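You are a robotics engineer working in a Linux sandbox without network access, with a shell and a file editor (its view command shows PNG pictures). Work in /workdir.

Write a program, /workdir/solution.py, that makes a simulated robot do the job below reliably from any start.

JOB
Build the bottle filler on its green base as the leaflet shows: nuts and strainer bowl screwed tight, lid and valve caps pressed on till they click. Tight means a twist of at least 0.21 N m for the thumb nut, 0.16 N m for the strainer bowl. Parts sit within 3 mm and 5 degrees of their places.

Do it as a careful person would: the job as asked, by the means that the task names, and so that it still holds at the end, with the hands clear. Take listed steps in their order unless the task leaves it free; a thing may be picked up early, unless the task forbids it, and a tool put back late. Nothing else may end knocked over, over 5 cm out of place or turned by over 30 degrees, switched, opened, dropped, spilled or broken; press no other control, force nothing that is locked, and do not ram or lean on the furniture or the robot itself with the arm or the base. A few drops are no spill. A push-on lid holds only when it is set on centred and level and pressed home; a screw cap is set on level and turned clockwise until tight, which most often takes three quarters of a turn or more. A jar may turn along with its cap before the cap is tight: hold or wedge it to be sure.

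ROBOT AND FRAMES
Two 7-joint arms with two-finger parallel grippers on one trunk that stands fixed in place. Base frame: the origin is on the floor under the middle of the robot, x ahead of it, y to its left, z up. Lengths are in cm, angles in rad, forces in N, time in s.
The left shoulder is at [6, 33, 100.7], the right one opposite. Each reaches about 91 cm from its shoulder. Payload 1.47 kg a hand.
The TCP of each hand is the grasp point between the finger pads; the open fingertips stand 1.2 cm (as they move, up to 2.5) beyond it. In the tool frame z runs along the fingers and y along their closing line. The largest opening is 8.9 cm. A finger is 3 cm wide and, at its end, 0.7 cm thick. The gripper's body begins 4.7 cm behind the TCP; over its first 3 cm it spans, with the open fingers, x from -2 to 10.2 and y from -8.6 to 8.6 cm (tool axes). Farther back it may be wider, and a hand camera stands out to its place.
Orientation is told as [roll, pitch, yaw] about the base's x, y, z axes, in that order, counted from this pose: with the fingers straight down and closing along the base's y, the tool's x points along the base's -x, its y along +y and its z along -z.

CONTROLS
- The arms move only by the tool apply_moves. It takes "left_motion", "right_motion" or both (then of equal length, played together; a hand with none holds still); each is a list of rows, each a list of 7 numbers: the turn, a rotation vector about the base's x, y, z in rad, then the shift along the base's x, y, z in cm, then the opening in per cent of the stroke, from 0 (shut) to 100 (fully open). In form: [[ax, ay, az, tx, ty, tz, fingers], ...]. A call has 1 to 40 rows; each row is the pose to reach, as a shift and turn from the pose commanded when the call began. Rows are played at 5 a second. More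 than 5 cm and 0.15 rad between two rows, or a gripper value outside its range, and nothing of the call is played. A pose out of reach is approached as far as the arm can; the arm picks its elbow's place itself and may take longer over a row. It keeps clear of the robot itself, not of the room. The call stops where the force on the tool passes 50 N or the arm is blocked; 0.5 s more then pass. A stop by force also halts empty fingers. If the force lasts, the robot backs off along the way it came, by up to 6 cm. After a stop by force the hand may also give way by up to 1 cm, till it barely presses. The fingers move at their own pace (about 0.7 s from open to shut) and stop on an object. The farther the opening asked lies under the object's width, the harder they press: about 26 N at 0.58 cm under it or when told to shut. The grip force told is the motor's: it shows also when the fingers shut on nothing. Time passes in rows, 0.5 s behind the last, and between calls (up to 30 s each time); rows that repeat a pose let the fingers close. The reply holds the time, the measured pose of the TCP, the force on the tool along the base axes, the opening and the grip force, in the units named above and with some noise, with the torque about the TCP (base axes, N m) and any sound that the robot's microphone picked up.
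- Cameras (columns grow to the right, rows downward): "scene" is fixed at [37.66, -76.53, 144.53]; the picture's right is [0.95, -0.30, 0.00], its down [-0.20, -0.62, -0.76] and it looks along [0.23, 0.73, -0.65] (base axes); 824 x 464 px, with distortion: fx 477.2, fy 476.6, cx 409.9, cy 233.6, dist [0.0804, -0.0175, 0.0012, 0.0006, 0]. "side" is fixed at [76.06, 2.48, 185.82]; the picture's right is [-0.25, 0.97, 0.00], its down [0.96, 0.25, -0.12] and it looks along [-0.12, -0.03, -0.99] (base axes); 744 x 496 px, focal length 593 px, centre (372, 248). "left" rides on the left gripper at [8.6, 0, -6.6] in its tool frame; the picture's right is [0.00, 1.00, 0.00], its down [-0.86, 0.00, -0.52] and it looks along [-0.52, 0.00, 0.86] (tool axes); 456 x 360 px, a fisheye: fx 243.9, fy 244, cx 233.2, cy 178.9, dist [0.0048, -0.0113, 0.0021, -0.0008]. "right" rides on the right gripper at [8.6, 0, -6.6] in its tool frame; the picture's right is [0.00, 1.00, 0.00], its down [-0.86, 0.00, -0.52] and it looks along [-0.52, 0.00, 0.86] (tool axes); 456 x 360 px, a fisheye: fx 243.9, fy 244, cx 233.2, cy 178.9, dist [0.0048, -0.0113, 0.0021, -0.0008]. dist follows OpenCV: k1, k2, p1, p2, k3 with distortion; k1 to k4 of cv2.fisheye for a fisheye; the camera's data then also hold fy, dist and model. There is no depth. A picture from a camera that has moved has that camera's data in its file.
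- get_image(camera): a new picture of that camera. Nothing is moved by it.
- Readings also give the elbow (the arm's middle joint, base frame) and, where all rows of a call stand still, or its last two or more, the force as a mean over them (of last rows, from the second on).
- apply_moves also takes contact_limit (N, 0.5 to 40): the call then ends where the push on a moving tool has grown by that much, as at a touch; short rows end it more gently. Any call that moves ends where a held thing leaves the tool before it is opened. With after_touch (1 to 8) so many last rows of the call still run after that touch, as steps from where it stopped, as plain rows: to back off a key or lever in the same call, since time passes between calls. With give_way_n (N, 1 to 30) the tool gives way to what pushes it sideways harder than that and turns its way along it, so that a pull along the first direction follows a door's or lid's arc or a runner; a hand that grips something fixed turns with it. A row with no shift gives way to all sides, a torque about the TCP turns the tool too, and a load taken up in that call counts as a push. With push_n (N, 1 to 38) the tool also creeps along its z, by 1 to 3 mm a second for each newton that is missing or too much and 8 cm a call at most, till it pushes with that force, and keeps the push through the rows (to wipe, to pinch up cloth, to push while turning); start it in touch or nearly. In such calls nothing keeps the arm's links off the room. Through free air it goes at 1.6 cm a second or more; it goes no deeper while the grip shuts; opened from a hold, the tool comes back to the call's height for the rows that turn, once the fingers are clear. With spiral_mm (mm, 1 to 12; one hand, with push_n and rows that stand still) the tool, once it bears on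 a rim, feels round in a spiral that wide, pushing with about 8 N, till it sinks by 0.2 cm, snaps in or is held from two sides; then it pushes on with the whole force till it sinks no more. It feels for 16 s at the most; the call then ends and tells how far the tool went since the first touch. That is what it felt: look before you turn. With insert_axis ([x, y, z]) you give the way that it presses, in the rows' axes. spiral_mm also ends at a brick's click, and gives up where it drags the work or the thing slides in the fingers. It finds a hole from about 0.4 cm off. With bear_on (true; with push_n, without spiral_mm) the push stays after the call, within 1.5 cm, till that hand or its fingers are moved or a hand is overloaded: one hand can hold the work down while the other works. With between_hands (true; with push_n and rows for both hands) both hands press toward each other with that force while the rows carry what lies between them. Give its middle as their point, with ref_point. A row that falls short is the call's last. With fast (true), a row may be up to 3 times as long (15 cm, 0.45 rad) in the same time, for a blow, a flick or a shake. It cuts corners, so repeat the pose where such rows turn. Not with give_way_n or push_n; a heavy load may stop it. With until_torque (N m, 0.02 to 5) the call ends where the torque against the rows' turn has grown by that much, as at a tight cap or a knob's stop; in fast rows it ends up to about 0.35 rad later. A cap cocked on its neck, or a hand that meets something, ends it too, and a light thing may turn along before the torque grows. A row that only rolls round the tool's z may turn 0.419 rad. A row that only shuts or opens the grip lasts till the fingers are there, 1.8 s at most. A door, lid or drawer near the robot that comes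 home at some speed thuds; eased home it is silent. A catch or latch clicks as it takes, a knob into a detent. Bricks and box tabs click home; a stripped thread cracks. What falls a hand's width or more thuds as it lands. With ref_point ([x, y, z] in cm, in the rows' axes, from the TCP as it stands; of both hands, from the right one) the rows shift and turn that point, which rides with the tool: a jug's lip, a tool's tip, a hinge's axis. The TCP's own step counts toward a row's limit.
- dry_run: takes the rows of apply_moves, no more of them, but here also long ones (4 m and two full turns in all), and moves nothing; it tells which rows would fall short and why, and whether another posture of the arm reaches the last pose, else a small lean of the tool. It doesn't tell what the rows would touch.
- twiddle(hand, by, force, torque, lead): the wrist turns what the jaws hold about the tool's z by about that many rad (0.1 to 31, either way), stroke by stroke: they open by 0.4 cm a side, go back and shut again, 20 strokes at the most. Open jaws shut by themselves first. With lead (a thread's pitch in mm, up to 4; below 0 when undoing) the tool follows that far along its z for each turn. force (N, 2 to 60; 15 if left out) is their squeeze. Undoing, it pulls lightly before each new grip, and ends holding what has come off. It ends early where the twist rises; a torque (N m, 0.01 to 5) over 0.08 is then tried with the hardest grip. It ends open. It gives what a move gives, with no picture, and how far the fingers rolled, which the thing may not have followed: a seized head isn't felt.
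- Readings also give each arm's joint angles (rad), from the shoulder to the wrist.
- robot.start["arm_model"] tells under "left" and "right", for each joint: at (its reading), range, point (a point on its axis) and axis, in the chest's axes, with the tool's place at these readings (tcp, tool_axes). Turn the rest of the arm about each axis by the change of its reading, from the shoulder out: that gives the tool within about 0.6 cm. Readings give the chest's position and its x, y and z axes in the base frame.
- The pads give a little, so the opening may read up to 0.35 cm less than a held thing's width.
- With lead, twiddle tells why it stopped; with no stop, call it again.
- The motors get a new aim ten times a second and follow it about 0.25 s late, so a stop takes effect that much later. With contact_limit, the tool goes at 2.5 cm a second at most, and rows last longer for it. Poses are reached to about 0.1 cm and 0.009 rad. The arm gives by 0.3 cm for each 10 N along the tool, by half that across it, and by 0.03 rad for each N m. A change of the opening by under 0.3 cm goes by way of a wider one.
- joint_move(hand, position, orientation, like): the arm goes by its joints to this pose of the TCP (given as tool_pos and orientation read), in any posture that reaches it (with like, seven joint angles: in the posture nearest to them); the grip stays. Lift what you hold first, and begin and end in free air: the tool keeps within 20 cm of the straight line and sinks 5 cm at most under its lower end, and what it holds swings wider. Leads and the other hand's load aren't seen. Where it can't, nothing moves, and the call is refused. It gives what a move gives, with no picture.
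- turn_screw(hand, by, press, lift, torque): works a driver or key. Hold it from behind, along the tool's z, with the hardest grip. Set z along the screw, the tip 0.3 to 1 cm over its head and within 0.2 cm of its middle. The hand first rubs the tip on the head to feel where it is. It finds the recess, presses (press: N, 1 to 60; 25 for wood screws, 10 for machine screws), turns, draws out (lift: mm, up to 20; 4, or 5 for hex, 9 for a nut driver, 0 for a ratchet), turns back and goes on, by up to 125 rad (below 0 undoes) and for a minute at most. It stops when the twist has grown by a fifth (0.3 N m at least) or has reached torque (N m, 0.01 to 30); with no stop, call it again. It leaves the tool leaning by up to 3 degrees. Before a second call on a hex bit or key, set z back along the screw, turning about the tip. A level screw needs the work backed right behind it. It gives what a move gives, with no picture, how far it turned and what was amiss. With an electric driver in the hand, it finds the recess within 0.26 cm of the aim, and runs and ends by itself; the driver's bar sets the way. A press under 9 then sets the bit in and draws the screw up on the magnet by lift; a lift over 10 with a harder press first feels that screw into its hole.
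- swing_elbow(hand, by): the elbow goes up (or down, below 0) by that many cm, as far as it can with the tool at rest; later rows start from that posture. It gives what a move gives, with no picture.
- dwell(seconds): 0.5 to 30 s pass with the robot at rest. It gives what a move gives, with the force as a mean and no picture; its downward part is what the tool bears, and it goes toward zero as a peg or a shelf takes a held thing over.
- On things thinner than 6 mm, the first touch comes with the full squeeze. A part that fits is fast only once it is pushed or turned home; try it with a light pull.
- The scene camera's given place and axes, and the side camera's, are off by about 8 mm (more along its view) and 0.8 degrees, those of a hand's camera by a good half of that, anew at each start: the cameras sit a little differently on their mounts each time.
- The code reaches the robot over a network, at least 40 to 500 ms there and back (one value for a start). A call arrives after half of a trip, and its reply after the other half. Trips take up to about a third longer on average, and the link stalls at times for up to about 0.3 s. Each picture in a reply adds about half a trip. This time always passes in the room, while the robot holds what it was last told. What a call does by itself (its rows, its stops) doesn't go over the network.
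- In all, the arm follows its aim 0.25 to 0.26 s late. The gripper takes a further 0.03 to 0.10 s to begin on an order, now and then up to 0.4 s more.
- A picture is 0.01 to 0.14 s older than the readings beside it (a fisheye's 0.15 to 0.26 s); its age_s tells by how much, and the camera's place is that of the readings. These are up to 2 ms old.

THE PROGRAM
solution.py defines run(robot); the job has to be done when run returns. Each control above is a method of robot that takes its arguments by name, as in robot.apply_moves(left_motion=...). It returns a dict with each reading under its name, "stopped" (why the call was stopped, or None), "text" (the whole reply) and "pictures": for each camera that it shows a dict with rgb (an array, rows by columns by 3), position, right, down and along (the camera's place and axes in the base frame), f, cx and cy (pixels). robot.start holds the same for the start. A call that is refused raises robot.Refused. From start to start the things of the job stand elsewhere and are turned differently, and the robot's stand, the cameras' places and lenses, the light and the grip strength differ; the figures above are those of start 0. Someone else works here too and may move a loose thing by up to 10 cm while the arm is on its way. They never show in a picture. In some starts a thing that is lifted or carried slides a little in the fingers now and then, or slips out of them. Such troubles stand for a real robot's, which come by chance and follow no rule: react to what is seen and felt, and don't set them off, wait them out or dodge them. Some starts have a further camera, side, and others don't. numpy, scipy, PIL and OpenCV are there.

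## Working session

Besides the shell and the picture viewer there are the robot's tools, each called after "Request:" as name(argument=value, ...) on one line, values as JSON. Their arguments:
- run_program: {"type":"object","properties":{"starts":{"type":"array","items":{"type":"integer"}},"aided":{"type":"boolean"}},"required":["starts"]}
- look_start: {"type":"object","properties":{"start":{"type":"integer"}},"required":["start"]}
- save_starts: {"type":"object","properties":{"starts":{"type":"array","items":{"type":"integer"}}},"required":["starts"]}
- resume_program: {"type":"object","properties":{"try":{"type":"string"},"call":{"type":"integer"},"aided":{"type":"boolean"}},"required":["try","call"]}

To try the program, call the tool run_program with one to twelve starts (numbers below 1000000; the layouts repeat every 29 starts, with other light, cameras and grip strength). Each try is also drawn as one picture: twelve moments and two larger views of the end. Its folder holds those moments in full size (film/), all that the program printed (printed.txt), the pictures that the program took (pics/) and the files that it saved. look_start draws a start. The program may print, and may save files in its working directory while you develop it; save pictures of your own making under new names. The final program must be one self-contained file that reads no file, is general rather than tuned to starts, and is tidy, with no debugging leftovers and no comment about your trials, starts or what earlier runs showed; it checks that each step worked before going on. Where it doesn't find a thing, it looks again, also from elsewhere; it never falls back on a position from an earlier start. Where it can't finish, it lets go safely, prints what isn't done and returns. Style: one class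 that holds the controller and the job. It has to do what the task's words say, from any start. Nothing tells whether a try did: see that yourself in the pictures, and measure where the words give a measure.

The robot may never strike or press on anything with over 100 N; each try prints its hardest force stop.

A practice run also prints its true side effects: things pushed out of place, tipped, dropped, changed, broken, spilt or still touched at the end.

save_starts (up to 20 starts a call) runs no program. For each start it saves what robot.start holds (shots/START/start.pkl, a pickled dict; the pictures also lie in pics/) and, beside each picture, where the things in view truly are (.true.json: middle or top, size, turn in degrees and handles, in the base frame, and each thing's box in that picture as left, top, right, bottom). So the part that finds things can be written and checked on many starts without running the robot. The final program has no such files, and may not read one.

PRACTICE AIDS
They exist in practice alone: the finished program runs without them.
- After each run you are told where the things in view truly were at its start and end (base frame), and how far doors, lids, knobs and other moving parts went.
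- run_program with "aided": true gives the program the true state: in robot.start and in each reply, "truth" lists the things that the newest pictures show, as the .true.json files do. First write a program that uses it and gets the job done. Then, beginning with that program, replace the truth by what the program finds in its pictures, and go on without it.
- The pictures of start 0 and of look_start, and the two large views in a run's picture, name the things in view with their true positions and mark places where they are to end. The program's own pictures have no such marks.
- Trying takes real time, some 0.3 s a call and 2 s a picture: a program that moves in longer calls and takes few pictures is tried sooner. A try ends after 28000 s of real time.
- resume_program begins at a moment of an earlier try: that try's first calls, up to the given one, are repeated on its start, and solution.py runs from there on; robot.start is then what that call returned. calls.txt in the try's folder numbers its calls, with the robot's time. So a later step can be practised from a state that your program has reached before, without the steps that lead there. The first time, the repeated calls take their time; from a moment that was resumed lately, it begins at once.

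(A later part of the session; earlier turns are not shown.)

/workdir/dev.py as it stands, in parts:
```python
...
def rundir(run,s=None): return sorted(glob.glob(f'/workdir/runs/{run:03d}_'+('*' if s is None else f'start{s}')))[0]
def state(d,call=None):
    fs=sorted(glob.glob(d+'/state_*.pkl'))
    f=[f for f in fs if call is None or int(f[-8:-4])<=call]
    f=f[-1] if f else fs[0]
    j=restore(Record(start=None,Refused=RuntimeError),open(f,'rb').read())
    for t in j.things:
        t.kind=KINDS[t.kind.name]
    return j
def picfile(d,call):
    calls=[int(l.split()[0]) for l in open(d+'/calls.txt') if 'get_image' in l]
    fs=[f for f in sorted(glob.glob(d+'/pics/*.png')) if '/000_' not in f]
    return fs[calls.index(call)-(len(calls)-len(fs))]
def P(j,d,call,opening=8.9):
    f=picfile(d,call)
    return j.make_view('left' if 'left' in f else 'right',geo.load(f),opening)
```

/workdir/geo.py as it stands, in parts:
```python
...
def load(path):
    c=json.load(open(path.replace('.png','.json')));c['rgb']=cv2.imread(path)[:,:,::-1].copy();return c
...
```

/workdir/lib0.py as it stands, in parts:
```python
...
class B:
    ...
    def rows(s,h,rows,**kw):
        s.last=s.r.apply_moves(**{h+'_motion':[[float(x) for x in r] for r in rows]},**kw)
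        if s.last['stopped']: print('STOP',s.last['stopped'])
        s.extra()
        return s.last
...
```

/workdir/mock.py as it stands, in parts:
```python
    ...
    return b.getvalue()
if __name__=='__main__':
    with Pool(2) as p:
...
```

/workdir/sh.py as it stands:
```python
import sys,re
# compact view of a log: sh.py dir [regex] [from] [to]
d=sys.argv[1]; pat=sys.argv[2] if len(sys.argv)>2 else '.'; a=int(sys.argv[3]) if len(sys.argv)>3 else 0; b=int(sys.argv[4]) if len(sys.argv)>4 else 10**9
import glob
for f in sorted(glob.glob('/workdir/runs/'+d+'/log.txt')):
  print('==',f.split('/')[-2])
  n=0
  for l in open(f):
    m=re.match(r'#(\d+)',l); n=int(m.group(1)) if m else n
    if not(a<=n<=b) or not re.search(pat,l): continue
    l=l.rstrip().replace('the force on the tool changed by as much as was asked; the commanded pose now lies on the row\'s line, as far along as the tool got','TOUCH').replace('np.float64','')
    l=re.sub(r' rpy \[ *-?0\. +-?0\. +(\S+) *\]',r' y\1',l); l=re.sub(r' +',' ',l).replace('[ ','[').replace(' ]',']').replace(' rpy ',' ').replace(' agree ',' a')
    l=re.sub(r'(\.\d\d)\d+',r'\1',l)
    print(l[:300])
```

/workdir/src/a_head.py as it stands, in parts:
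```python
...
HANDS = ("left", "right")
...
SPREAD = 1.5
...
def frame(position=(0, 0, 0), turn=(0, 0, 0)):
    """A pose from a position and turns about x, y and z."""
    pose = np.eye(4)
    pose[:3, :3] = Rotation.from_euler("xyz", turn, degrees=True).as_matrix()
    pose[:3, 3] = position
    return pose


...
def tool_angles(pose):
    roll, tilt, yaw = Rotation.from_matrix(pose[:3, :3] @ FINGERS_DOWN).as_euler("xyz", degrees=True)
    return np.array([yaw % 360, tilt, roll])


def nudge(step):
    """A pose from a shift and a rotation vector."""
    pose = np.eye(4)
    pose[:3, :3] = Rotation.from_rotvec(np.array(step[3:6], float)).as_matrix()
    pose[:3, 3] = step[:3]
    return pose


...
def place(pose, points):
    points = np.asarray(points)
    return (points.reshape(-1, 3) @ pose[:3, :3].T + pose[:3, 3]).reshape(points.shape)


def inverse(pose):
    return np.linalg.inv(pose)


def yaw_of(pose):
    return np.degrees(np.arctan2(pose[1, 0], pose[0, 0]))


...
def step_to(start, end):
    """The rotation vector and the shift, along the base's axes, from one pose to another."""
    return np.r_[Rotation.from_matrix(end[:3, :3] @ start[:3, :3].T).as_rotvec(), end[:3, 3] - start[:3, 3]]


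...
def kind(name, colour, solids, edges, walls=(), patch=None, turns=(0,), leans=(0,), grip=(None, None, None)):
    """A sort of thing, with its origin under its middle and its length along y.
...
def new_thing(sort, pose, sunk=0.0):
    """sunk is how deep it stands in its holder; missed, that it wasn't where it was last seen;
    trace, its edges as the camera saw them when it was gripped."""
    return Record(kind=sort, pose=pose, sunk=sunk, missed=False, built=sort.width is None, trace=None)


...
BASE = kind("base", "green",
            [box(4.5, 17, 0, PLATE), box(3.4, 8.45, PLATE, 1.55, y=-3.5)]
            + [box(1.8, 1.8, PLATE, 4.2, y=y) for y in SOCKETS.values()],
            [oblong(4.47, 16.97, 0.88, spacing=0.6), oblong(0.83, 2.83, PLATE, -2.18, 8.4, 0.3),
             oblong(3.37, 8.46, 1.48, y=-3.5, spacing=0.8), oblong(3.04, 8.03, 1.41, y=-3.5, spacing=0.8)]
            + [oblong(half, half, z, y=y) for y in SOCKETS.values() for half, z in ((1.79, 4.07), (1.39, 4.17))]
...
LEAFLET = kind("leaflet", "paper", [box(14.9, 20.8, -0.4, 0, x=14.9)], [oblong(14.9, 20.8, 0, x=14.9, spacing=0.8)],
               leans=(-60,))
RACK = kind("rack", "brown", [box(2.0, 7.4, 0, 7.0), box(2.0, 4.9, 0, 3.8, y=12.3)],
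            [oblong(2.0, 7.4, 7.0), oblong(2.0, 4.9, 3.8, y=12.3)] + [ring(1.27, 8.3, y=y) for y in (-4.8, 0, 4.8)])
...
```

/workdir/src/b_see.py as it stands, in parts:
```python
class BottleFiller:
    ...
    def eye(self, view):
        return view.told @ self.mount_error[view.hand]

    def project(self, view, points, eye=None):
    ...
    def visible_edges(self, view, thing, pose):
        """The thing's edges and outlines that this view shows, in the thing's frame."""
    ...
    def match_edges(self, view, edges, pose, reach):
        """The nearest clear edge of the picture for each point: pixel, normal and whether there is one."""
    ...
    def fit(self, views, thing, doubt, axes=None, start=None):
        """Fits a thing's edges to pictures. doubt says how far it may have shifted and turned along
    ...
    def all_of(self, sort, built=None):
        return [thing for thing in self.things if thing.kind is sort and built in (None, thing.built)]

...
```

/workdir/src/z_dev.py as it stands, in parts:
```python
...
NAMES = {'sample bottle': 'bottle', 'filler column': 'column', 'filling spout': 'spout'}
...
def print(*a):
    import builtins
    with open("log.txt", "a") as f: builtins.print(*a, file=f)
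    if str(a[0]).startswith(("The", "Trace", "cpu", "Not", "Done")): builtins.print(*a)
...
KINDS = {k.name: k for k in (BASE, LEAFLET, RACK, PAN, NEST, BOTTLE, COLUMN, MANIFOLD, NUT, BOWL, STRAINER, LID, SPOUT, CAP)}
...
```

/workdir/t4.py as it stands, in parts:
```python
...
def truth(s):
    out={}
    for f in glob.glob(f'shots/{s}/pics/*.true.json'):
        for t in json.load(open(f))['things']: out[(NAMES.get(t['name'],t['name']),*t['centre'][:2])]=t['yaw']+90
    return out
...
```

```bash
cd /workdir; python3 sh.py 013_start0 'plan|pick|gripped|held|down|felt|>|placed' 0 100; python3 sh.py 013_start8 'plan|pick|gripped|held|down|felt|>|placed' 0 100;  python3 sh.py 013_start6 'plan|pick|gripped|held|down|felt|>|placed' 70 95
```

```text
== 013_start0
#51 78s plan left drip pan [57.82 31.94 73.98] y1.1 {T[0.08 0.06 0.02] y0 t0} [-0. 0.17 3.33] ytr [90. 15. 0.] 0.00 11.20
#55 101s pick left drip pan [57.73 32.06 73.98] y0.7 {T[0.17 -0.06 0.02] y0 t0} [57.82 32.1 80.3] ytr [91.2 15. -0.]
#60 107s gripped 5.60 drip pan [57.65 32.06 73.98] y0.7 {T[0.05 -0.06 0.02] y1 t0} [[57.55 32.06 73.98] y1.2 a0.75 n 150] [[57.67 32.26 73.58] [1.2 -0. 0.7] a0.61 n 152]
#65 116s held drip pan [69.44 -2.57 76.21] [-0.1 -0.1 0.7] {T[-0.04 0.07 -0.01] y1 t0} 5.60 [-0. -0.28 -0. 0.27 -0.01 -0.] [[69.35 -2.72 76.27] [0.3 -0. 0.7] a0.87 n 117]
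#67 > stopped in row 8 (left hand): TOUCH
#67 120s down drip pan [69.49 -2.4 75.35] [0.4 0. 0.4] {T[-0.09 -0.1 0.85] y1 t0} [0.4 0. -0.15 0.05 0.03 0.37] [-0.6, 0.0, 0.4]
#68 120s held drip pan [69.49 -2.4 75.35] [0.4 0. 0.4] {T[0.01 0.3 -0.05] y0 t2} 5.60 [-0. -2.33 0. -0.06 -0. 0.] [[69.43 -2.22 75.35] [2.8 0. 0.3] a0.77 n 117]
#69 > the left tool went since the first touch: [-0.13, 0.62, -0.11]
#69 137s felt drip pan [69.42 -1.78 75.23] [2.1 0. 0.1] {T[0.08 -0.29 0.07] y0 t2} [2.1 0.01 -0.49 -0.02 0.65 0.25] [1.6, -3.7, 9.4]
#70 137s held drip pan [69.42 -1.78 75.23] [2.1 0. 0.1] {T[-0.02 0.41 0.07] y0 t2} 5.60 [-0. -0.52 0. -0.01 0. -0.12] [[69.37 -1.61 75.34] [2.7 0. 0.] a0.83 n 117]
#74 142s placed drip pan [69.42 -1.78 74.98] y0.6 {T[-0.02 0.38 0.32] y0 t2} [69.45 -2.43 74.98] y0.6 [[69.32 -1.63 74.98] y-0.2 a0.66 n 170] [[69.23 -1.3 75.34] [2.4 -0. 0.6] a0.96 n 170]
#74 142s plan left bottle nest [65.51 28.07 73.98] y1.2 {T[0.09 -0.07 0.02] y1 t0} [0. -0.21 4.3] ytr [270. 15. 0.] 180.00 7.62
#78 151s pick left bottle nest [65.6 28.08 73.98] y1.2 {T[-0. -0.08 0.02] y1 t0} [65.43 27.94 81.13] ytr [271.1 15.1 0.2]
#83 156s gripped 4.76 bottle nest [65.42 28.07 73.98] [0. -0.2 1.] {T[0.08 -0.07 0.02] y1 t0} [[65.49 28.06 73.98] [0. -0.2 1.6] a0.85 n 164] [[65.45 28.06 73.94] [-0.1 -0.2 1.] a0.67 n 164]
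#88 167s held bottle nest [69.25 -2. 77.42] [0.2 -0.3 -179.2] {T[0.04 0.1 -0.02] y181 t0} 4.76 [0. -0.64 0. -0.03 0.03 -0.01] [[69.15 -1.84 77.43] [-0.5 -0.3 -179.2] a0.84 n 144]
#90 > stopped in row 9 (left hand): TOUCH
#90 171s down bottle nest [69.47 -1.87 76.53] [0.1 0. -179.6] {T[-0.17 -0.03 0.87] y181 t0} [-0.13 -0. -0.15 0.07 0.08 1.15] [-0.2, -0.1, -0.9]
#91 171s held bottle nest [69.47 -1.87 76.53] [0.1 0. -179.6] {T[0.03 0.07 -0.03] y180 t3} 4.76 [0. 2.38 -0. 0.08 0.03 0.09] [[69.36 -1.83 76.41] [2.4 -0. -179.7] a0.83 n 144]
#92 > the left tool went since the first touch: [-0.13, 0.22, -0.78] | stopped in row 2 (left hand): it sank and bears again, or is held from two sides; the commanded pose is now the measured one
#92 179s felt bottle nest [69.29 -1.62 75.61] [1.2 0. -180.] {T[0.21 -0.21 0.89] y180 t3} [-1.2 -0.01 -0.55 -0.11 0.32 0.23] [0.2, -0.1, 0.3]
#93 179s held bottle nest [69.29 -1.62 75.61] [1.2 0. -180.] {T[0.01 0.19 0.09] y180 t2} 4.76 [-0. -3.57 0. -0.11 -0. -0.16] [[69.23 -1.35 75.7] [-2.4 0. 180.] a0.83 n 144]
#97 183s placed bottle nest [69.23 -1.35 75.38] y0.6 {T[0.07 -0.05 0.32] y180 t2} [69.4 -1.95 75.38] y0.6 [[69.18 -1.43 75.38] y0.4 a0.65 n 184] [[69.23 -1.33 75.64] [2.4 -1.2 0.3] a0.86 n 184]
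#97 183s plan left bottle [72.54 30.63 73.98] y0. {T[0.36 -0.03 0.02] y1 t0} [-0.25 0.04 5.77] ytr [170. 15. 0.] -20.00 5.83
#100 190s pick left bottle [72.8 30.63 73.98] y0. {T[0.1 -0.03 0.02] y1 t0} [72.25 30.69 85.8] ytr [169.9 15. 0.]
== 013_start8
#51 87s plan left drip pan [56.22 31.26 74.02] y-6.2 {T[-0.12 0.14 -0.02] y-7 t0} [-0. 0.17 3.33] ytr [90. 15. 0.] 0.00 7.45
#55 110s pick left drip pan [56.08 31.29 74.02] y-6.6 {T[0.02 0.11 -0.02] y-7 t0} [56.24 31.43 80.36] ytr [83.8 15. -0.]
#60 116s gripped 5.62 drip pan [55.98 31.3 74.02] [0. -0.1 -6.7] {T[0.12 0.1 -0.02] y-7 t0} [[56.04 31.58 74.02] [0. -0.1 -6.6] a0.87 n 127] [[56.04 31.54 74.01] [-0.3 -0.1 -6.7] a0.85 n 127]
#65 126s held drip pan [69.65 -2.33 76.21] y0.1 {T[-0.05 0.13 -0.01] y0 t0} 5.62 [0. -0.23 -0. 0.29 0.01 0.03] [[69.54 -2.65 76.27] [0.2 0. 0.] a0.87 n 123]
#67 > stopped in row 8 (left hand): TOUCH
#67 130s down drip pan [69.38 -2.42 75.55] [0.5 -0.2 0.2] {T[0.22 0.23 0.65] y0 t0} [0.5 -0.16 0.12 -0.1 0.12 0.53] [1.2, 1.1, -0.7]
#68 130s held drip pan [69.38 -2.42 75.55] [0.5 -0.2 0.2] {T[0.02 0.33 -0.05] y0 t1} 5.62 [0. -1.27 -0. -0.03 -0. -0.04] [[69.3 -2.44 75.59] [1.7 -0.1 0.2] a0.82 n 123]
#69 > the left tool went since the first touch: [0.15, -0.3, -0.52] | stopped in row 2 (left hand): it sank and bears again, or is held from two sides; the commanded pose is now the measured one
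#69 142s felt drip pan [69.5 -2.83 74.95] [-0.6 0.4 -1.1] {T[-0.11 0.72 0.55] y0 t1} [-0.58 0.39 -1.23 0.02 -0.28 -0.07] [0.0, -0.3, 0.6]
#70 142s held drip pan [69.5 -2.83 74.95] [-0.6 0.4 -1.1] {T[-0.01 0.42 0.05] y-1 t0} 5.62 [-0. 0.82 -0. -0.01 -0.03 0.07] [[69.41 -2.87 74.9] [-1.6 0.4 -1.2] a0.75 n 123]
#74 146s placed drip pan [69.5 -2.83 75.02] y0.1 {T[0. 0.43 -0.02] y-1 t0} [69.48 -2.54 75.02] y0.1 [[69.42 -2.54 75.02] y-0.6 a0.99 n 170] [[69.42 -2.54 75.05] [0. -0.1 -0.6] a1.00 n 170]
#74 146s plan left bottle nest [65.42 31.35 74.02] y0.7 {T[0.08 0.15 -0.02] y1 t0} [0. -0.21 4.3] ytr [270. 15. 0.] 180.00 8.81
#78 157s pick left bottle nest [65.46 31.46 74.02] y0.8 {T[0.04 0.04 -0.02] y1 t0} [65.46 31.23 81.36] ytr [270.8 15. -0.]
#83 163s gripped 4.77 bottle nest [65.39 31.46 74.02] [0. -0.1 0.7] {T[-0.09 0.04 -0.02] y1 t0} [[65.36 31.44 74.02] [0. -0.1 0.9] a0.88 n 174] [[65.36 31.44 74.05] [-0.1 -0.1 0.7] a0.86 n 174]
#88 175s held bottle nest [69.39 -2.83 77.53] [0.1 -0.1 -179.5] {T[0. 0.13 -0.03] y180 t0} 4.77 [-0. -0.02 -0. -0.01 0.03 0.02] [[69.26 -2.85 77.5] [0.1 -0.1 -179.6] a0.89 n 171]
#90 > stopped in row 8 (left hand): TOUCH
#90 179s down bottle nest [69.43 -2.72 76.8] [0.1 -0.1 180.] {T[-0.03 0.02 0.7] y180 t0} [-0.06 0.11 -0.13 -0.04 -0.08 1.38] [-0.2, 0.5, -0.3]
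#91 179s held bottle nest [69.43 -2.72 76.8] [0.1 -0.1 180.] {T[-0.03 0.12 0.] y180 t0} 4.77 [-0. 0.15 0. -0.01 0.02 0.03] [[69.31 -2.77 76.75] [0.3 -0.2 179.9] a0.94 n 171]
#92 > the left tool went since the first touch: [0.04, 0.08, -0.49] | stopped in row 2 (left hand): it sank and bears again, or is held from two sides; the commanded pose is now the measured one
#92 183s felt bottle nest [69.56 -2.85 76.19] [2.2 0.2 179.8] {T[-0.16 0.2 0.61] y180 t0} [-2.17 -0.16 -0.28 0.09 -0.21 0.77] [-1.0, 0.7, 1.1]
#93 183s held bottle nest [69.56 -2.85 76.19] [2.2 0.2 179.8] {T[0.04 0.1 -0.09] y180 t5} 4.77 [0. 3.17 0. 0.12 0.03 0.13] [[69.47 -3.04 76.11] [5.5 0.1 179.8] a0.93 n 171]
#95 184s held bottle nest [69.46 -2.98 77.5] [5.3 0.1 179.9] {T[0.04 0.16 0.01] y180 t5} 4.77 [0. -0.14 -0. -0.02 0. 0.01] [[69.35 -3.03 77.48] [5.3 0. 179.8] a0.92 n 171]
#97 > stopped in row 16 (left hand): TOUCH
#97 190s down bottle nest [69.57 -2.56 75.39] [-0.1 0.2 179.8] {T[-0.07 -0.14 2.11] y180 t5} [0.13 -0.17 -0.29 0.11 0.08 -0.03] [-0.4, 0.3, 1.3]
#98 190s held bottle nest [69.57 -2.56 75.39] [-0.1 0.2 179.8] {T[0.03 0.16 0.01] y180 t0} 4.77 [0. -0.1 -0. -0.02 -0. 0.01] [[69.47 -2.57 75.36] [-0.1 0.1 179.8] a0.91 n 171]
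== 013_start6
#71 122s placed drip pan [69.53 -2.48 75.] y-0.4 {T[-0.03 -0.02 -0.] y0 t0} [69.5 -2.44 75.] y-0.4 [[69.63 -2.51 75.] y-0.7 a0.96 n 170] [[69.64 -2.52 75.07] [0.3 -0.2 -0.7] a0.99 n 170]
#71 122s plan left bottle nest [66.17 31.1 74.] y7.5 {T[-0.07 -0.1 -0.] y8 t0} [-0. 0.21 4.3] ytr [90. 15. 0.] 0.00 6.87
#74 127s pick left bottle nest [66.18 30.95 74.] y7.4 {T[-0.08 0.05 -0.] y8 t0} [66.17 31.35 81.25] ytr [97.6 15. 0.1]
#79 133s gripped 4.80 bottle nest [66.2 30.95 74.] y7.3 {T[-0.1 0.05 -0.] y8 t0} [[66.21 30.89 74.] y7.3 a0.85 n 175] [[66.21 30.9 74.01] [0.3 0. 7.3] a0.82 n 175]
#83 140s held bottle nest [69.39 -2.5 77.69] y-0.3 {T[0.01 0.01 0.01] y0 t0} 4.80 [0. -0. -0. 0. 0.01 0.] [[69.5 -2.51 77.72] [0.1 -0.2 -0.3] a0.91 n 165]
#85 > stopped in row 8 (left hand): TOUCH
#85 144s down bottle nest [69.48 -2.62 76.75] y-0.3 {T[-0.08 0.12 0.95] y0 t0} [-0.01 0. 0.08 -0.07 -0.14 1.35] [-0.6, 0.4, -0.2]
#86 144s held bottle nest [69.48 -2.62 76.75] y-0.3 {T[0.02 0.02 0.05] y0 t0} 4.80 [0. -0.02 -0. 0. 0.01 0.] [[69.55 -2.67 76.83] [0. -0.1 -0.3] a0.93 n 165]
#87 > the left tool went since the first touch: [0.01, 0.2, -0.65] | stopped in row 2 (left hand): it sank and bears again, or is held from two sides; the commanded pose is now the measured one
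#87 146s felt bottle nest [69.56 -2.59 76.13] [-2.1 -0.4 -0.2] {T[-0.05 -0.06 0.67] y0 t0} [-2.12 -0.37 0.19 0. -0.11 0.72] [-0.6, 0.0, 1.0]
#88 146s held bottle nest [69.56 -2.59 76.13] [-2.1 -0.4 -0.2] {T[-0.05 -0.06 -0.03] y0 t5} 4.80 [-0. 3.27 0. 0.14 0.02 0.09] [[69.62 -2.78 76.11] [-5.4 -0.5 -0.2] a0.80 n 165]
#90 148s held bottle nest [69.6 -2.79 77.68] [-5.3 -0.5 -0.2] {T[0.01 0.06 0.02] y0 t5} 4.80 [-0. 0.01 -0. -0. -0. 0.01] [[69.7 -2.79 77.67] [-5.3 -0.6 -0.2] a0.87 n 165]
#92 > stopped in row 16 (left hand): TOUCH
#92 153s down bottle nest [69.64 -2.49 75.36] [0.1 -0.2 -0.4] {T[-0.04 -0.1 2.34] y0 t5} [0.08 -0.17 0.06 0.09 -0.02 -0.04] [1.5, 0.1, 0.5]
#93 153s held bottle nest [69.64 -2.49 75.36] [0.1 -0.2 -0.4] {T[0.06 -0. 0.04] y0 t0} 4.80 [0. -0.08 0. -0.02 -0. 0.02] [[69.75 -2.53 75.42] [0.2 -0.4 -0.4] a0.84 n 165]
```

```bash
cd /workdir; python3 sh.py '013_start*' 'calibration|placed column|down column|held column' | cut -c1-230
```

```text
== 013_start0
#51 78s calibration [69.41 1.07 73.98 0.56 -0.16 0.33 0.57 -0. -0.01 -0. 0.18 -0.39 0.08 -0. -0. -0.01] 0.34
#210 382s held column [69.22 14.47 78.9] [0.1 0. -89.3] {T[-0.01 0.03 -0.] y-89 t0} 2.51 [-0. -0.49 0. -0.19 0.03 -0.04] [[68.97 14.58 78.81] [-0.6 0.1 -89.3] a0.51 n 63]
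#212 389s down column [69.41 14.6 75.02] [0.1 -0.1 -89.3] {T[-0.2 -0.11 3.88] y-89 t0} [-0.09 -0.06 0.09 0.13 0.02 0.04] [-1.2, -0.1, 0.1]
#213 389s held column [69.41 14.6 75.02] [0.1 -0.1 -89.3] {T[-0. -0.01 -0.02] y-89 t1} 2.51 [0. 0.63 -0. 0.03 0.07 0.07] [[69.43 14.62 74.95] [0.6 -0. -89.3] a0.56 n 63]
#217 394s placed column [69.41 14.6 74.98] y0.6 {T[0.09 -0.1 0.02] y-90 t0} [69.28 14.57 74.98] y0.6 [[69.51 14.51 74.98] y0.7 a0.88 n 114] [[69.47 14.49 74.85] [-0.1 0.1 0.7] a0.89 n 114]
== 013_start2
#51 80s calibration [69.54 1. 74.01 -0.22 -0.05 -0.52 -0.09 -0.01 -0. 0. 0.08 -0.02 -0.37 0. 0.01 0.] 0.26
#203 339s held column [69.49 14.41 78.99] [-0.2 -0.1 -90.1] {T[-0.01 -0.02 -0.09] y-90 t0} 2.51 [-0. -0.62 0. -0.14 0. -0.08] [[69.39 14.34 78.93] [-0.7 -0.1 -90.1] a0.81 n 69]
#206 347s down column [69.65 14.63 75.05] [0.3 0. -90.1] {T[-0.1 -0.23 3.85] y-90 t0} [-0. -0.32 0.13 0.06 0.12 0.04] [-0.7, -2.0, 5.1]
#207 347s held column [69.65 14.63 75.05] [0.3 0. -90.1] {T[-0. -0.03 -0.05] y270 t1} 2.51 [-0. -2.16 -0. -0.43 -0.02 -0.25] [[69.25 14.56 74.99] [-1.7 -0. -90.] a0.71 n 69]
#211 352s placed column [69.25 14.56 75.01] y-0.2 {T[0.25 -0.06 -0.01] y-90 t0} [69.59 14.5 75.01] y-0.2 [[69.45 14.54 75.01] y-0.1 a0.69 n 114] [[69.43 14.57 74.64] [0.1 0. -0.1] a0.84 n 112]
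== 013_start3
#51 75s calibration [69.46 0.98 74.04 -0.28 0.42 0.06 1.08 -0. 0.01 0.01 0.21 -0.28 0.56 0. -0.01 0.01] 0.28
#202 315s held column [69.41 14.33 78.98] [-0.2 0.2 -90.2] {T[-0.03 -0. -0.08] y-90 t1} 2.53 [0. 0.48 0. 0.03 0.01 0.01] [[69.36 14.3 78.96] [0.2 0.2 -90.2] a0.75 n 73]
#204 322s down column [69.51 14.56 75.06] [-0.2 0.2 -90.2] {T[-0.13 -0.23 3.84] y-90 t1} [0.19 0.17 0.09 -0.03 0.08 0.02] [-0.1, -0.5, 0.1]
#205 322s held column [69.51 14.56 75.06] [-0.2 0.2 -90.2] {T[0.07 -0.03 -0.06] y-90 t1} 2.53 [0. 0.64 -0. 0.04 0.01 0.05] [[69.53 14.53 75.04] [0.5 0.2 -90.2] a0.75 n 73]
#209 326s placed column [69.51 14.56 75.04] y-0.3 {T[-0.01 -0.06 -0.04] y-90 t0} [69.53 14.48 75.04] y-0.3 [[69.38 14.51 75.04] y-0. a0.91 n 114] [[69.42 14.55 75.01] [0.2 -0.2 -0.1] a0.91 n 114]
== 013_start4
#51 87s calibration [69.46 1.09 73.97 0.33 0.09 -0.23 0.17 -0.01 0.01 -0. 0.23 0.24 -0.01 -0.01 0. -0.] 0.29
#237 418s held column [69.57 14.47 79.09] [0.1 0.1 -89.4] {T[-0.05 0.04 0.01] y-89 t0} 2.51 [0. 0.07 0. -0.1 0.01 0.1] [[69.56 14.57 78.94] [0.2 0.2 -89.4] a0.89 n 73]
#239 425s down column [69.45 14.56 74.99] [0.2 -0.2 -89.6] {T[0.08 -0.09 4.11] y-89 t0} [-0.19 -0.19 0.03 0.06 -0.03 0.03] [0.5, -1.6, 0.7]
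#240 425s held column [69.45 14.56 74.99] [0.2 -0.2 -89.6] {T[-0.02 0.01 0.01] y-89 t1} 2.51 [-0. 0.18 0. 0.03 -0.01 0.01] [[69.53 14.67 75.] [0.4 -0.1 -89.6] a0.93 n 73]
#244 430s placed column [69.45 14.56 74.97] y0.3 {T[0.05 -0.06 0.03] y-90 t0} [69.38 14.59 74.97] y0.3 [[69.53 14.57 74.97] y0.5 a0.92 n 113] [[69.48 14.6 74.84] [0.1 0.2 0.5] a0.93 n 114]
== 013_start5
#51 76s calibration [69.5 1.11 73.94 0. 0.03 -0.03 1.04 -0.01 0.01 -0.01 0.15 -0.64 0.01 0. 0. -0.] 0.27
#229 376s held column [69.61 14.52 78.85] [0.1 -0.2 -89.9] {T[0. 0.06 0.05] y-90 t0} 2.49 [0. -0.34 0. -0.03 0.01 -0.06] [[69.62 14.57 78.91] [-0.3 -0.1 -89.9] a0.86 n 66]
#231 379s down column [69.52 14.53 77.69] [0.2 -0.5 -89.9] {T[0.11 -0.01 1.21] y-90 t0} [-0.51 -0.21 0.13 0.02 -0.08 2.75] [-0.4, -0.9, -0.5]
#232 379s held column [69.52 14.53 77.69] [0.2 -0.5 -89.9] {T[0.01 -0.01 0.11] y-90 t0} 2.49 [-0. -0.51 0. -0.04 0.01 -0.1] [[69.52 14.58 77.77] [-0.4 -0.4 -89.9] a0.86 n 66]
#234 398s held column [69.32 14.56 74.8] [0.8 -0.4 -90.] {T[0.11 -0.02 0.2] y-90 t2} 2.49 [0. 2.04 0. 0.19 0.03 0.24] [[69.69 14.63 74.74] [3. -0.3 -90.] a0.80 n 66]
#238 403s placed column [69.69 14.63 74.94] y0. {T[-0.19 -0.13 0.06] y-90 t0} [69.5 14.61 74.94] y0. [[69.57 14.54 74.94] y0.1 a0.87 n 115] [[69.59 14.59 74.69] [0.2 -0.2 0.1] a0.89 n 114]
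== 013_start6
#51 78s calibration [69.53 1.06 74. -0.41 0.32 -0.5 0.32 -0.01 -0. 0.01 -0.52 -0.17 -1.03 -0. -0.01 0.01] 0.27
#215 347s held column [69.47 14.69 78.94] [-0.3 0. -90.4] {T[0.09 0.01 -0.04] y-90 t0} 2.53 [0. -0.3 -0. 0. -0. -0.08] [[69.49 14.76 78.99] [-0.5 0.2 -90.3] a0.93 n 67]
#217 351s down column [69.51 14.53 77.81] [-0.3 -0.1 -90.4] {T[0.05 0.15 1.09] y-90 t0} [-0.09 0.28 0.03 -0.11 -0.03 2.8] [-0.3, 0.7, -1.8]
#218 351s held column [69.51 14.53 77.81] [-0.3 -0.1 -90.4] {T[0.05 0.05 -0.01] y270 t1} 2.53 [-0. -0.28 0. -0.09 0.01 0.02] [[69.54 14.6 77.77] [-0.5 0.1 -90.3] a0.90 n 67]
#220 355s held column [69.52 14.56 75.05] [-0.7 -0.1 -90.2] {T[0.07 0.01 -0.05] y-90 t1} 2.53 [-0. -0.28 0. -0.07 0.01 -0.07] [[69.49 14.62 75.06] [-1. 0.1 -90.1] a0.85 n 67]
#224 360s placed column [69.52 14.56 75.] y-0.4 {T[-0.02 0.04 -0.] y-90 t0} [69.63 14.56 75.] y-0.4 [[69.55 14.6 75.] y-0.4 a0.81 n 116] [[69.38 14.62 74.82] [0.1 0.6 -0.3] a0.86 n 116]
== 013_start7
== 013_start8
#51 87s calibration [69.48 0.96 74.02 0.11 0.11 -0.24 -0.78 -0.01 -0. -0.01 0.48 0.02 -0.12 -0. 0.01 -0.01] 0.30
#212 388s held column [69.45 14.55 79.03] [0.1 0. -89.8] {T[-0.03 -0.05 -0.03] y270 t0} 2.46 [-0. 0.07 -0. 0.02 0.01 -0.02] [[69.45 14.45 79.04] [0.3 -0.2 -89.9] a0.77 n 74]
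#215 396s down column [69.41 14.46 75.04] [0. -0.1 -89.7] {T[-0.01 0.02 3.96] y270 t0} [-0.09 -0.04 0.15 -0.04 0. 0.02] [-0.3, 0.0, 7.2]
#216 396s held column [69.41 14.46 75.04] [0. -0.1 -89.7] {T[0.09 0.02 -0.04] y-90 t0} 2.46 [-0. 0.9 0. 0.06 -0. 0.14] [[69.6 14.42 74.98] [1. -0.3 -89.9] a0.70 n 74]
#220 402s placed column [69.41 14.46 75.02] y0.1 {T[0.09 0.04 -0.02] y-90 t0} [69.45 14.46 75.02] y0.1 [[69.48 14.44 75.02] y0.2 a0.72 n 116] [[69.55 14.25 74.81] [-0.7 -0.4 0.3] a0.82 n 120]
```

```bash
cd /workdir; cat > u1.py <<'E'
"""re-calibration experiments on the close base views"""
from dev import *
from multiprocessing import Pool
def calls(d): return [int(l.split()[0]) for l in open(d+'/calls.txt') if 'get_image' in l]
def one(d):
    j=state(d,51); cs=[c for c in calls(d) if c<=51]
    vs=[P(j,d,c) for c in cs]; base=j.base; j.things=[t for t in j.things]
    out=d[-7:]+' cal %s %.2f\n'%(base.pose[:3,3],yaw_of(base.pose))
    for name,use,intr,fix in (('close',vs[7:],0,0),('all',vs,0,0),('all+intr',vs,1,0),('left',[v for v in vs if v.hand=='left'],0,0),('right',[v for v in vs if v.hand=='right'],0,0),('fixed',vs,0,1),('fixed+intr',vs,1,1)):
        j=state(d,51); base=j.base
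        M=[]
        for v in use:
            e=j.visible_edges(v,base,base.pose)
            if len(e)>40: M.append((v,e,*j.match_edges(v,e,base.pose,2)))
        def misses(x):
            pose=frame((69.5,1,74)) if fix else frame(x[:3],(0,0,x[3]))
            E=dict(zip(HANDS,(nudge(x[4:10]),nudge(x[10:16])))); K=dict(zip(HANDS,(x[16:19],x[19:22])))
            parts=[x[4:16]/np.tile([1,1,1,.02,.02,.02],2),x[16:]*(0.3 if intr else 1000),x[:4]*1e-6]
            for v,e,f,a,g in M:
                px=j.project(v,place(pose,e[:,:3]),v.told@E[v.hand]); c=np.array([v.lens['cx'],v.lens['cy']]); k=K[v.hand]
                px=(px-c)*(1+k[0]/244)+c+k[1:]
                parts.append(((px-f)*a).sum(1)[g])
            return np.concatenate(parts)
        x=np.r_[base.pose[:3,3],yaw_of(base.pose),np.concatenate([step_to(np.eye(4),j.mount_error[h])[[3,4,5,0,1,2]] for h in HANDS]),np.zeros(6)]
        r=least_squares(misses,x,loss='cauchy',f_scale=.5,x_scale='jac'); x=r.x
        out+='  %-10s %s L %s R %s K %s cost %.4f\n'%(name,x[:4],x[4:10]*(1,1,1,57,57,57),x[10:16]*(1,1,1,57,57,57),x[16:] if intr else '',r.cost/len(r.fun))
    return out
if __name__=='__main__':
    with Pool(2) as p:
        for m in p.imap(one,[rundir(13,s) for s in (0,6,4,3)]): print(re.sub(' +',' ',m) if 0 else m)
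E
export OMP_NUM_THREADS=1 OPENBLAS_NUM_THREADS=1; python3 u1.py | sed 's/  */ /g'
```

```text
_start0 cal [69.41 1.07 73.98] 0.56
 close [69.41 1.07 73.98 0.56] L [-0.16 0.32 0.57 -0.15 -0.46 -0.05] R [ 0.18 -0.39 0.09 -0.06 -0.01 -0.37] K cost 0.0716
 all [69.41 1.08 73.97 0.23] L [-0.13 0.36 0.54 0.06 -0.6 0.32] R [ 0.25 -0.3 0.13 0.11 -0.21 -0.06] K cost 0.0872
 all+intr [69.41 1.08 73.97 0.23] L [-0.12 0.36 0.57 0.21 -0.59 0.3 ] R [ 0.27 -0.29 0.07 0.13 -0.41 -0.06] K [-0.19 0.09 -0.65 0.56 -0.7 -0.05] cost 0.0870
 left [69.37 1.08 73.96 0.06] L [-0.15 0.35 0.55 0.02 -0.57 0.42] R [ 0. -0. -0. 0. 0. -0.] K cost 0.0733
 right [69.41 1.07 73.98 0.56] L [-0.16 0.33 -0.34 -0.13 -0.47 -0.05] R [ 0.18 -0.39 0.08 -0.05 -0.02 -0.37] K cost 0.1059
 fixed [0. 0. 0. 0.] L [ 0. 0.39 0.55 0.31 -0.69 0.43] R [ 0.15 -0.34 0.09 0.06 0.03 0.13] K cost 0.1224
 fixed+intr [0. 0. 0. 0.] L [ 0.05 0.36 0.82 0.11 -0.96 0.45] R [ 0.17 -0.34 0.01 0.18 0.02 0.16] K [-2.09 -0.7 0.56 0.7 0.21 -0.47] cost 0.1202

_start6 cal [69.53 1.06 74. ] -0.41
 close [69.53 1.06 74.01 -0.4 ] L [ 0.31 -0.49 0.32 -0.59 -0.23 0.33] R [-0.52 -0.18 -1.03 -0.14 -0.58 0.47] K cost 0.0602
 all [69.53 1.05 74.01 -0.13] L [ 0.26 -0.39 0.35 -0.4 -0.08 0.05] R [-0.56 -0.22 -1.05 -0.19 -0.47 0.19] K cost 0.0711
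 all+intr [69.53 1.06 74. -0.13] L [ 0.25 -0.39 0.32 -0.25 -0.03 0.03] R [-0.57 -0.23 -1.01 0.06 -0.49 0.23] K [ 0.3 0.15 -0.6 -0.24 -0.18 -1.06] cost 0.0708
 left [69.53 1.06 74. -0.41] L [ 0.32 -0.5 0.32 -0.62 -0.25 0.35] R [ 0.19 -0.17 -0.48 -0.12 0.22 0.49] K cost 0.0890
 right [69.53 1.06 74. -0.41] L [ 0.32 0.23 0.32 0.22 -0.25 0.35] R [-0.52 -0.17 -1.03 -0.12 -0.59 0.49] K cost 0.0845
 fixed [0. 0. 0. 0.] L [ 0.19 -0.37 0.41 -0.41 0.11 0.02] R [-0.56 -0.21 -1.07 -0.17 -0.41 0.09] K cost 0.0837
 fixed+intr [0. 0. 0. 0.] L [ 0.18 -0.38 0.43 0.12 -0.33 -0.08] R [-0.53 -0.2 -1.16 -0.28 -0.64 0.06] K [-0.19 -1.92 -2.26 0.84 -0.67 0.61] cost 0.0825

_start4 cal [69.46 1.09 73.97] 0.33
 close [69.46 1.09 73.97 0.32] L [ 0.09 -0.23 0.17 -0.5 0.32 -0.16] R [ 0.23 0.24 -0.01 -0.37 0.28 -0.09] K cost 0.0615
 all [69.46 1.1 73.96 0.12] L [ 0.09 -0.17 0.16 -0.27 0.31 0.08] R [ 0.28 0.31 0.04 -0.25 0.14 0.09] K cost 0.0722
 all+intr [69.46 1.1 73.95 0.13] L [ 0.08 -0.17 0.17 0.09 0.26 0.02] R [ 0.31 0.32 -0.06 -0.37 -0.18 0.05] K [-0.01 -0.23 -1.56 0.91 -1.04 0.63] cost 0.0713
 left [69.44 1.1 73.92 0.02] L [ 0.07 -0.2 0.18 -0.32 0.32 0.14] R [-0. -0. -0. 0. 0. 0.] K cost 0.0706
 right [69.47 1.08 74.03 0.07] L [ 0. 0. 0. 0. 0. -0.] R [ 0.26 0.33 -0.01 -0.23 0.17 0.14] K cost 0.0629
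 fixed [0. 0. 0. 0.] L [ 0.11 -0.11 0.19 -0.07 0.4 0.16] R [ 0.2 0.3 -0.02 -0.27 0.33 0.2 ] K cost 0.0982
 fixed+intr [0. 0. 0. 0.] L [ 0.15 -0.13 0.4 0.12 -0.07 0.11] R [ 0.24 0.31 -0.16 -0.38 0.11 0.18] K [-1.69 -1.64 -0.94 1.27 -0.46 0.63] cost 0.0957

_start3 cal [69.46 0.98 74.04] -0.28
 close [69.46 0.98 74.04 -0.28] L [ 0.42 0.06 1.08 -0.25 0.36 0.56] R [ 0.2 -0.28 0.56 0.18 -0.36 0.35] K cost 0.0603
 all [69.46 0.98 74.02 -0.13] L [0.42 0.19 1.09 0.07 0.34 0.38] R [ 0.19 -0.29 0.57 0.22 -0.31 0.19] K cost 0.0707
 all+intr [69.46 0.98 74.02 -0.14] L [ 0.43 0.19 1.09 -0.01 0.53 0.39] R [ 0.2 -0.28 0.53 0.13 -0.32 0.18] K [0.02 0.84 0.33 0.33 0.11 0.42] cost 0.0705
 left [69.46 0.98 74.04 -0.28] L [ 0.42 0.06 1.08 -0.25 0.35 0.57] R [ 0.21 -0.28 -0.26 0.18 -0.37 0.35] K cost 0.0944
 right [69.46 0.98 74.04 -0.28] L [ 0.42 0.06 -0.04 -0.25 0.35 0.57] R [ 0.21 -0.28 0.56 0.18 -0.37 0.35] K cost 0.0709
 fixed [0. 0. 0. 0.] L [0.46 0.16 1.08 0.05 0.26 0.29] R [ 0.14 -0.29 0.57 0.31 -0.25 0.15] K cost 0.0812
 fixed+intr [0. 0. 0. 0.] L [0.47 0.17 1.06 0.01 0.47 0.31] R [ 0.11 -0.3 0.64 0.04 -0.58 0.09] K [ 0.22 0.92 0.23 -0.6 -1.66 1.07] cost 0.0804
```

```bash
cd /workdir; cat > ev.py <<'E'
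"""samples (picture, thing, true pose) from aided runs"""
from dev import *
import re,os
from multiprocessing import Pool
def truths(d):
    out={}
    with open(d+'/truth.pkl','rb') as f:
        while True:
            try: n,t=pickle.load(f); out[n]=t
            except EOFError: return out
def tpose(t,k):
    return frame((t['centre'][0],t['centre'][1],t['foot_top_z'][0]),(0,0,t['yaw']+90))
def events(d):
    ev=[]; kind=None
    for l in open(d+'/log.txt'):
        m=re.match(r'#(\d+) \d+s (plan|pick|gripped|held|placed|down|felt) ',l)
        if not m: continue
        if m.group(2)=='plan': kind=[k for k in KINDS if l.split(' ',4)[4].startswith(k+' [')][0]; first=True; continue
        what=m.group(2)
        if what=='held': what='hover' if first else 'held'; first=False
        ev.append((int(m.group(1)),what,kind))
    return ev
def scene(d,call,T,j=None):
    """controller with all things at their true poses"""
    j=j or state(d,max(call,51))
    keep=[t for t in j.things if t.kind in (BASE,LEAFLET,RACK)]
    j.things=keep; j.held=None
    for t in T[call]:
        k=KINDS.get(NAMES.get(t['name'],t['name']))
        if k: x=new_thing(k,tpose(t,k)); x.tilt=t['tilt']; j.things.append(x)
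    return j
def target(j,v,k):
    at=place(v.tool,(0,0,3))
    c=j.all_of(k)
    return min(c,key=lambda t:np.linalg.norm(t.pose[:2,3]-at[:2])) if c else None
def uv(v,dv):
    a=np.radians(tool_angles(v.tool)[0]); u=-np.array([np.cos(a),np.sin(a)]); return np.array([dv[:2]@u,dv[:2]@(-u[1],u[0])])
SUP={'drip pan':'base','bottle nest':'drip pan','bottle':'bottle nest','column':'base','manifold':'column','spout':'manifold','valve cap':'spout'}
def one(d):
    T=truths(d); out=[]; j=None
    for call,what,kn in events(d):
        if what not in('pick','gripped','placed','hover') or call not in T: continue
        k=KINDS[kn]; j=scene(d,call,T,j); v=P(j,d,call,k.width+(SPREAD if what in('pick','placed') else 0))
        t=target(j,v,k)
        if t is None or t.tilt>1: continue
        todo=[(what,t,t.pose)]
        if what=='hover' and kn in SUP:
            s=target(j,v,KINDS[SUP[kn]]); todo.append(('support of '+kn,s,frame((69.5,1,74)) if s.kind is BASE else s.pose))
        for w,t,tp in todo:
            if what=='hover' and w=='hover': continue
            r=j.fit([v],t,np.array([.15,.15,0,0,0,.015*(t.kind.turns is not None)]))
            at=place(inverse(tp),place(v.tool,(0,0,0)))*(0,1,0) if w.startswith('sup') else np.zeros(3)
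            out.append((t.kind.name,w,d.split('/')[-1],call,*uv(v,place(r.pose,at)-place(tp,at)),r.agree))
    return out
if __name__=='__main__':
    ds=[d for a in sys.argv[1:] for d in sorted(glob.glob('/workdir/runs/'+a)) if os.path.exists(d+'/state_0051.pkl')]
    with Pool(2) as p: R=sum(p.map(one,ds),[])
    pickle.dump(R,open('/tmp/ev.pkl','wb'))
    for key in sorted({r[:2] for r in R}):
        a=np.array([r[4:] for r in R if r[:2]==key])
        print('%-12s %-24s n %2d mean %s sd %s max %s agree min %.2f'%(*key,len(a),a[:,:2].mean(0),a[:,:2].std(0),np.abs(a[:,:2]).max(0),a[:,2].min()))
E
export OMP_NUM_THREADS=1 OPENBLAS_NUM_THREADS=1; time python3 ev.py '013_*'
```

```text
base         support of column        n  7 mean [0.04 0.03] sd [0.04 0.07] max [0.12 0.14] agree min 0.77
base         support of drip pan      n  7 mean [ 0.03 -0.02] sd [0.1  0.09] max [0.15 0.18] agree min 0.85
bottle       gripped                  n 21 mean [ 0.05 -0.01] sd [0.08 0.06] max [0.19 0.15] agree min 0.61
bottle       pick                     n 21 mean [ 0.03 -0.01] sd [0.09 0.07] max [0.16 0.15] agree min 0.77
bottle       placed                   n 18 mean [0.05 0.02] sd [0.07 0.08] max [0.15 0.16] agree min 0.74
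bottle nest  gripped                  n  7 mean [0.09 0.  ] sd [0.09 0.07] max [0.18 0.1 ] agree min 0.67
bottle nest  pick                     n  7 mean [0.07 0.01] sd [0.08 0.04] max [0.2  0.08] agree min 0.85
bottle nest  placed                   n  6 mean [0.06 0.  ] sd [0.08 0.08] max [0.18 0.14] agree min 0.80
bottle nest  support of bottle        n 21 mean [0.07 0.04] sd [0.15 0.13] max [0.37 0.25] agree min 0.61
column       gripped                  n  7 mean [ 0.02 -0.06] sd [0.09 0.07] max [0.16 0.14] agree min 0.63
column       pick                     n 52 mean [-0.01 -0.  ] sd [0.06 0.03] max [0.15 0.09] agree min 0.73
column       placed                   n  7 mean [-0.    0.01] sd [0.06 0.04] max [0.11 0.08] agree min 0.69
drip pan     gripped                  n  7 mean [-0.01 -0.01] sd [0.1  0.09] max [0.15 0.15] agree min 0.61
drip pan     pick                     n  7 mean [ 0.02 -0.04] sd [0.1  0.09] max [0.14 0.17] agree min 0.77
drip pan     placed                   n  6 mean [0.01 0.01] sd [0.1  0.09] max [0.14 0.13] agree min 0.84
drip pan     support of bottle nest   n  7 mean [-0.   -0.01] sd [0.07 0.03] max [0.13 0.08] agree min 0.00
thumb nut    gripped                  n 12 mean [ 0.07 -0.02] sd [0.08 0.08] max [0.23 0.18] agree min 0.69
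thumb nut    pick                     n 16 mean [ 0.06 -0.01] sd [0.06 0.09] max [0.15 0.17] agree min 0.75
thumb nut    placed                   n 14 mean [ 0.06 -0.02] sd [0.07 0.09] max [0.21 0.18] agree min 0.73
real	0m16.078s
user	0m26.091s
sys	0m1.186s
```

```bash
cd /workdir; cat > u2.py <<'E'
from ev import *
R=pickle.load(open('/tmp/ev.pkl','rb'))
for d in sorted({r[2] for r in R}):
    D='/workdir/runs/'+d; j=state(D,51); rows=[]
    for r in R:
        if r[2]==d and r[1] in('pick','placed') and r[3]<222:
            v=P(j,D,r[3]); a=np.radians(tool_angles(v.tool)[0]); u=-np.array([np.cos(a),np.sin(a)])
            b=r[4]*u+r[5]*np.array([-u[1],u[0]])
            rows.append('%s%s %s y%3.0f@%3.0f uv%s xy%s'%(v.hand[0],r[1][:2],r[0][-4:],tool_angles(v.tool)[0],v.tool[1,3],np.rint(np.array(r[4:6])*100).astype(int),np.rint(b*100).astype(int)))
    if d[-1] in '064': print(d,j.base.pose[:2,3]-(69.5,1)); print('\n'.join(rows))
E
python3 u2.py | sed 's/  */ /g' | paste - - 
```

```text
013_start0 [-0.09 0.07]	lpi pan y 91@ 32 uv[ -6 -17] xy[-17 6]
lpi nest y271@ 28 uv[7 0] xy[0 7]	lpi ttle y170@ 31 uv[-10 1] xy[-10 3]
lpi ttle y120@ 41 uv[-7 -6] xy[-9 3]	lpi ttle y150@ 23 uv[-13 -8] xy[-15 0]
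lpi nut y160@ 6 uv[-9 3] xy[-7 5]	lpl nut y160@ 26 uv[-6 -2] xy[-6 0]
rpi nut y210@ -2 uv[ 7 -2] xy[7 2]	rpl nut y200@-50 uv[ 4 -7] xy[ 6 -5]
rpi lumn y269@-28 uv[ 7 -9] xy[9 7]	rpl lumn y181@ 15 uv[1 1] xy[1 1]
rpi lumn y179@-22 uv[ 3 -1] xy[ 3 -1]	013_start4 [-0.04 0.09]
lpi pan y 86@ 34 uv[-12 -15] xy[-14 13]	lpl pan y 90@ -2 uv[-10 -7] xy[-7 10]
lpi nest y 96@ 33 uv[-2 -6] xy[-6 2]	lpl nest y 90@ -2 uv[-7 -8] xy[-8 7]
lpi ttle y170@ 38 uv[-4 10] xy[-2 10]	lpl ttle y140@ -7 uv[-2 2] xy[0 3]
lpi ttle y170@ 24 uv[-7 0] xy[-7 1]	lpl ttle y120@ -2 uv[-5 -2] xy[-4 3]
lpi ttle y150@ 23 uv[-8 -2] xy[-7 3]	lpl ttle y120@ 3 uv[-3 0] xy[-2 3]
lpi nut y180@ 15 uv[7 7] xy[7 7]	lpi nut y180@ 15 uv[-2 11] xy[-2 11]
lpi nut y170@ 14 uv[-2 7] xy[-1 8]	lpl nut y170@ 26 uv[1 6] xy[2 5]
rpi nut y200@ -9 uv[8 0] xy[8 2]	rpl nut y200@-52 uv[9 4] xy[7 7]
rpi lumn y270@-28 uv[ 9 -3] xy[3 9]	013_start6 [0.03 0.06]
lpi pan y 90@ 29 uv[8 9] xy[ 9 -8]	lpl pan y 89@ -2 uv[ 1 13] xy[13 -1]
lpi nest y 98@ 31 uv[6 8] xy[ 8 -5]	lpl nest y 90@ -3 uv[ 8 14] xy[14 -8]
lpi ttle y170@ 38 uv[15 5] xy[16 3]	lpl ttle y139@ -8 uv[12 16] xy[20 4]
lpi ttle y190@ 27 uv[12 8] xy[10 10]	lpl ttle y120@ -3 uv[ 6 15] xy[16 2]
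lpi ttle y180@ 29 uv[16 7] xy[16 7]	lpl ttle y119@ 3 uv[4 8] xy[9 0]
lpi nut y180@ 18 uv[15 7] xy[15 7]	lpl nut y180@ 26 uv[14 0] xy[14 0]
lpi nut y150@ 2 uv[12 1] xy[11 -5]	lpl nut y150@-12 uv[21 9] xy[22 -3]
rpi lumn y269@-28 uv[1 3] xy[-3 1]	
```

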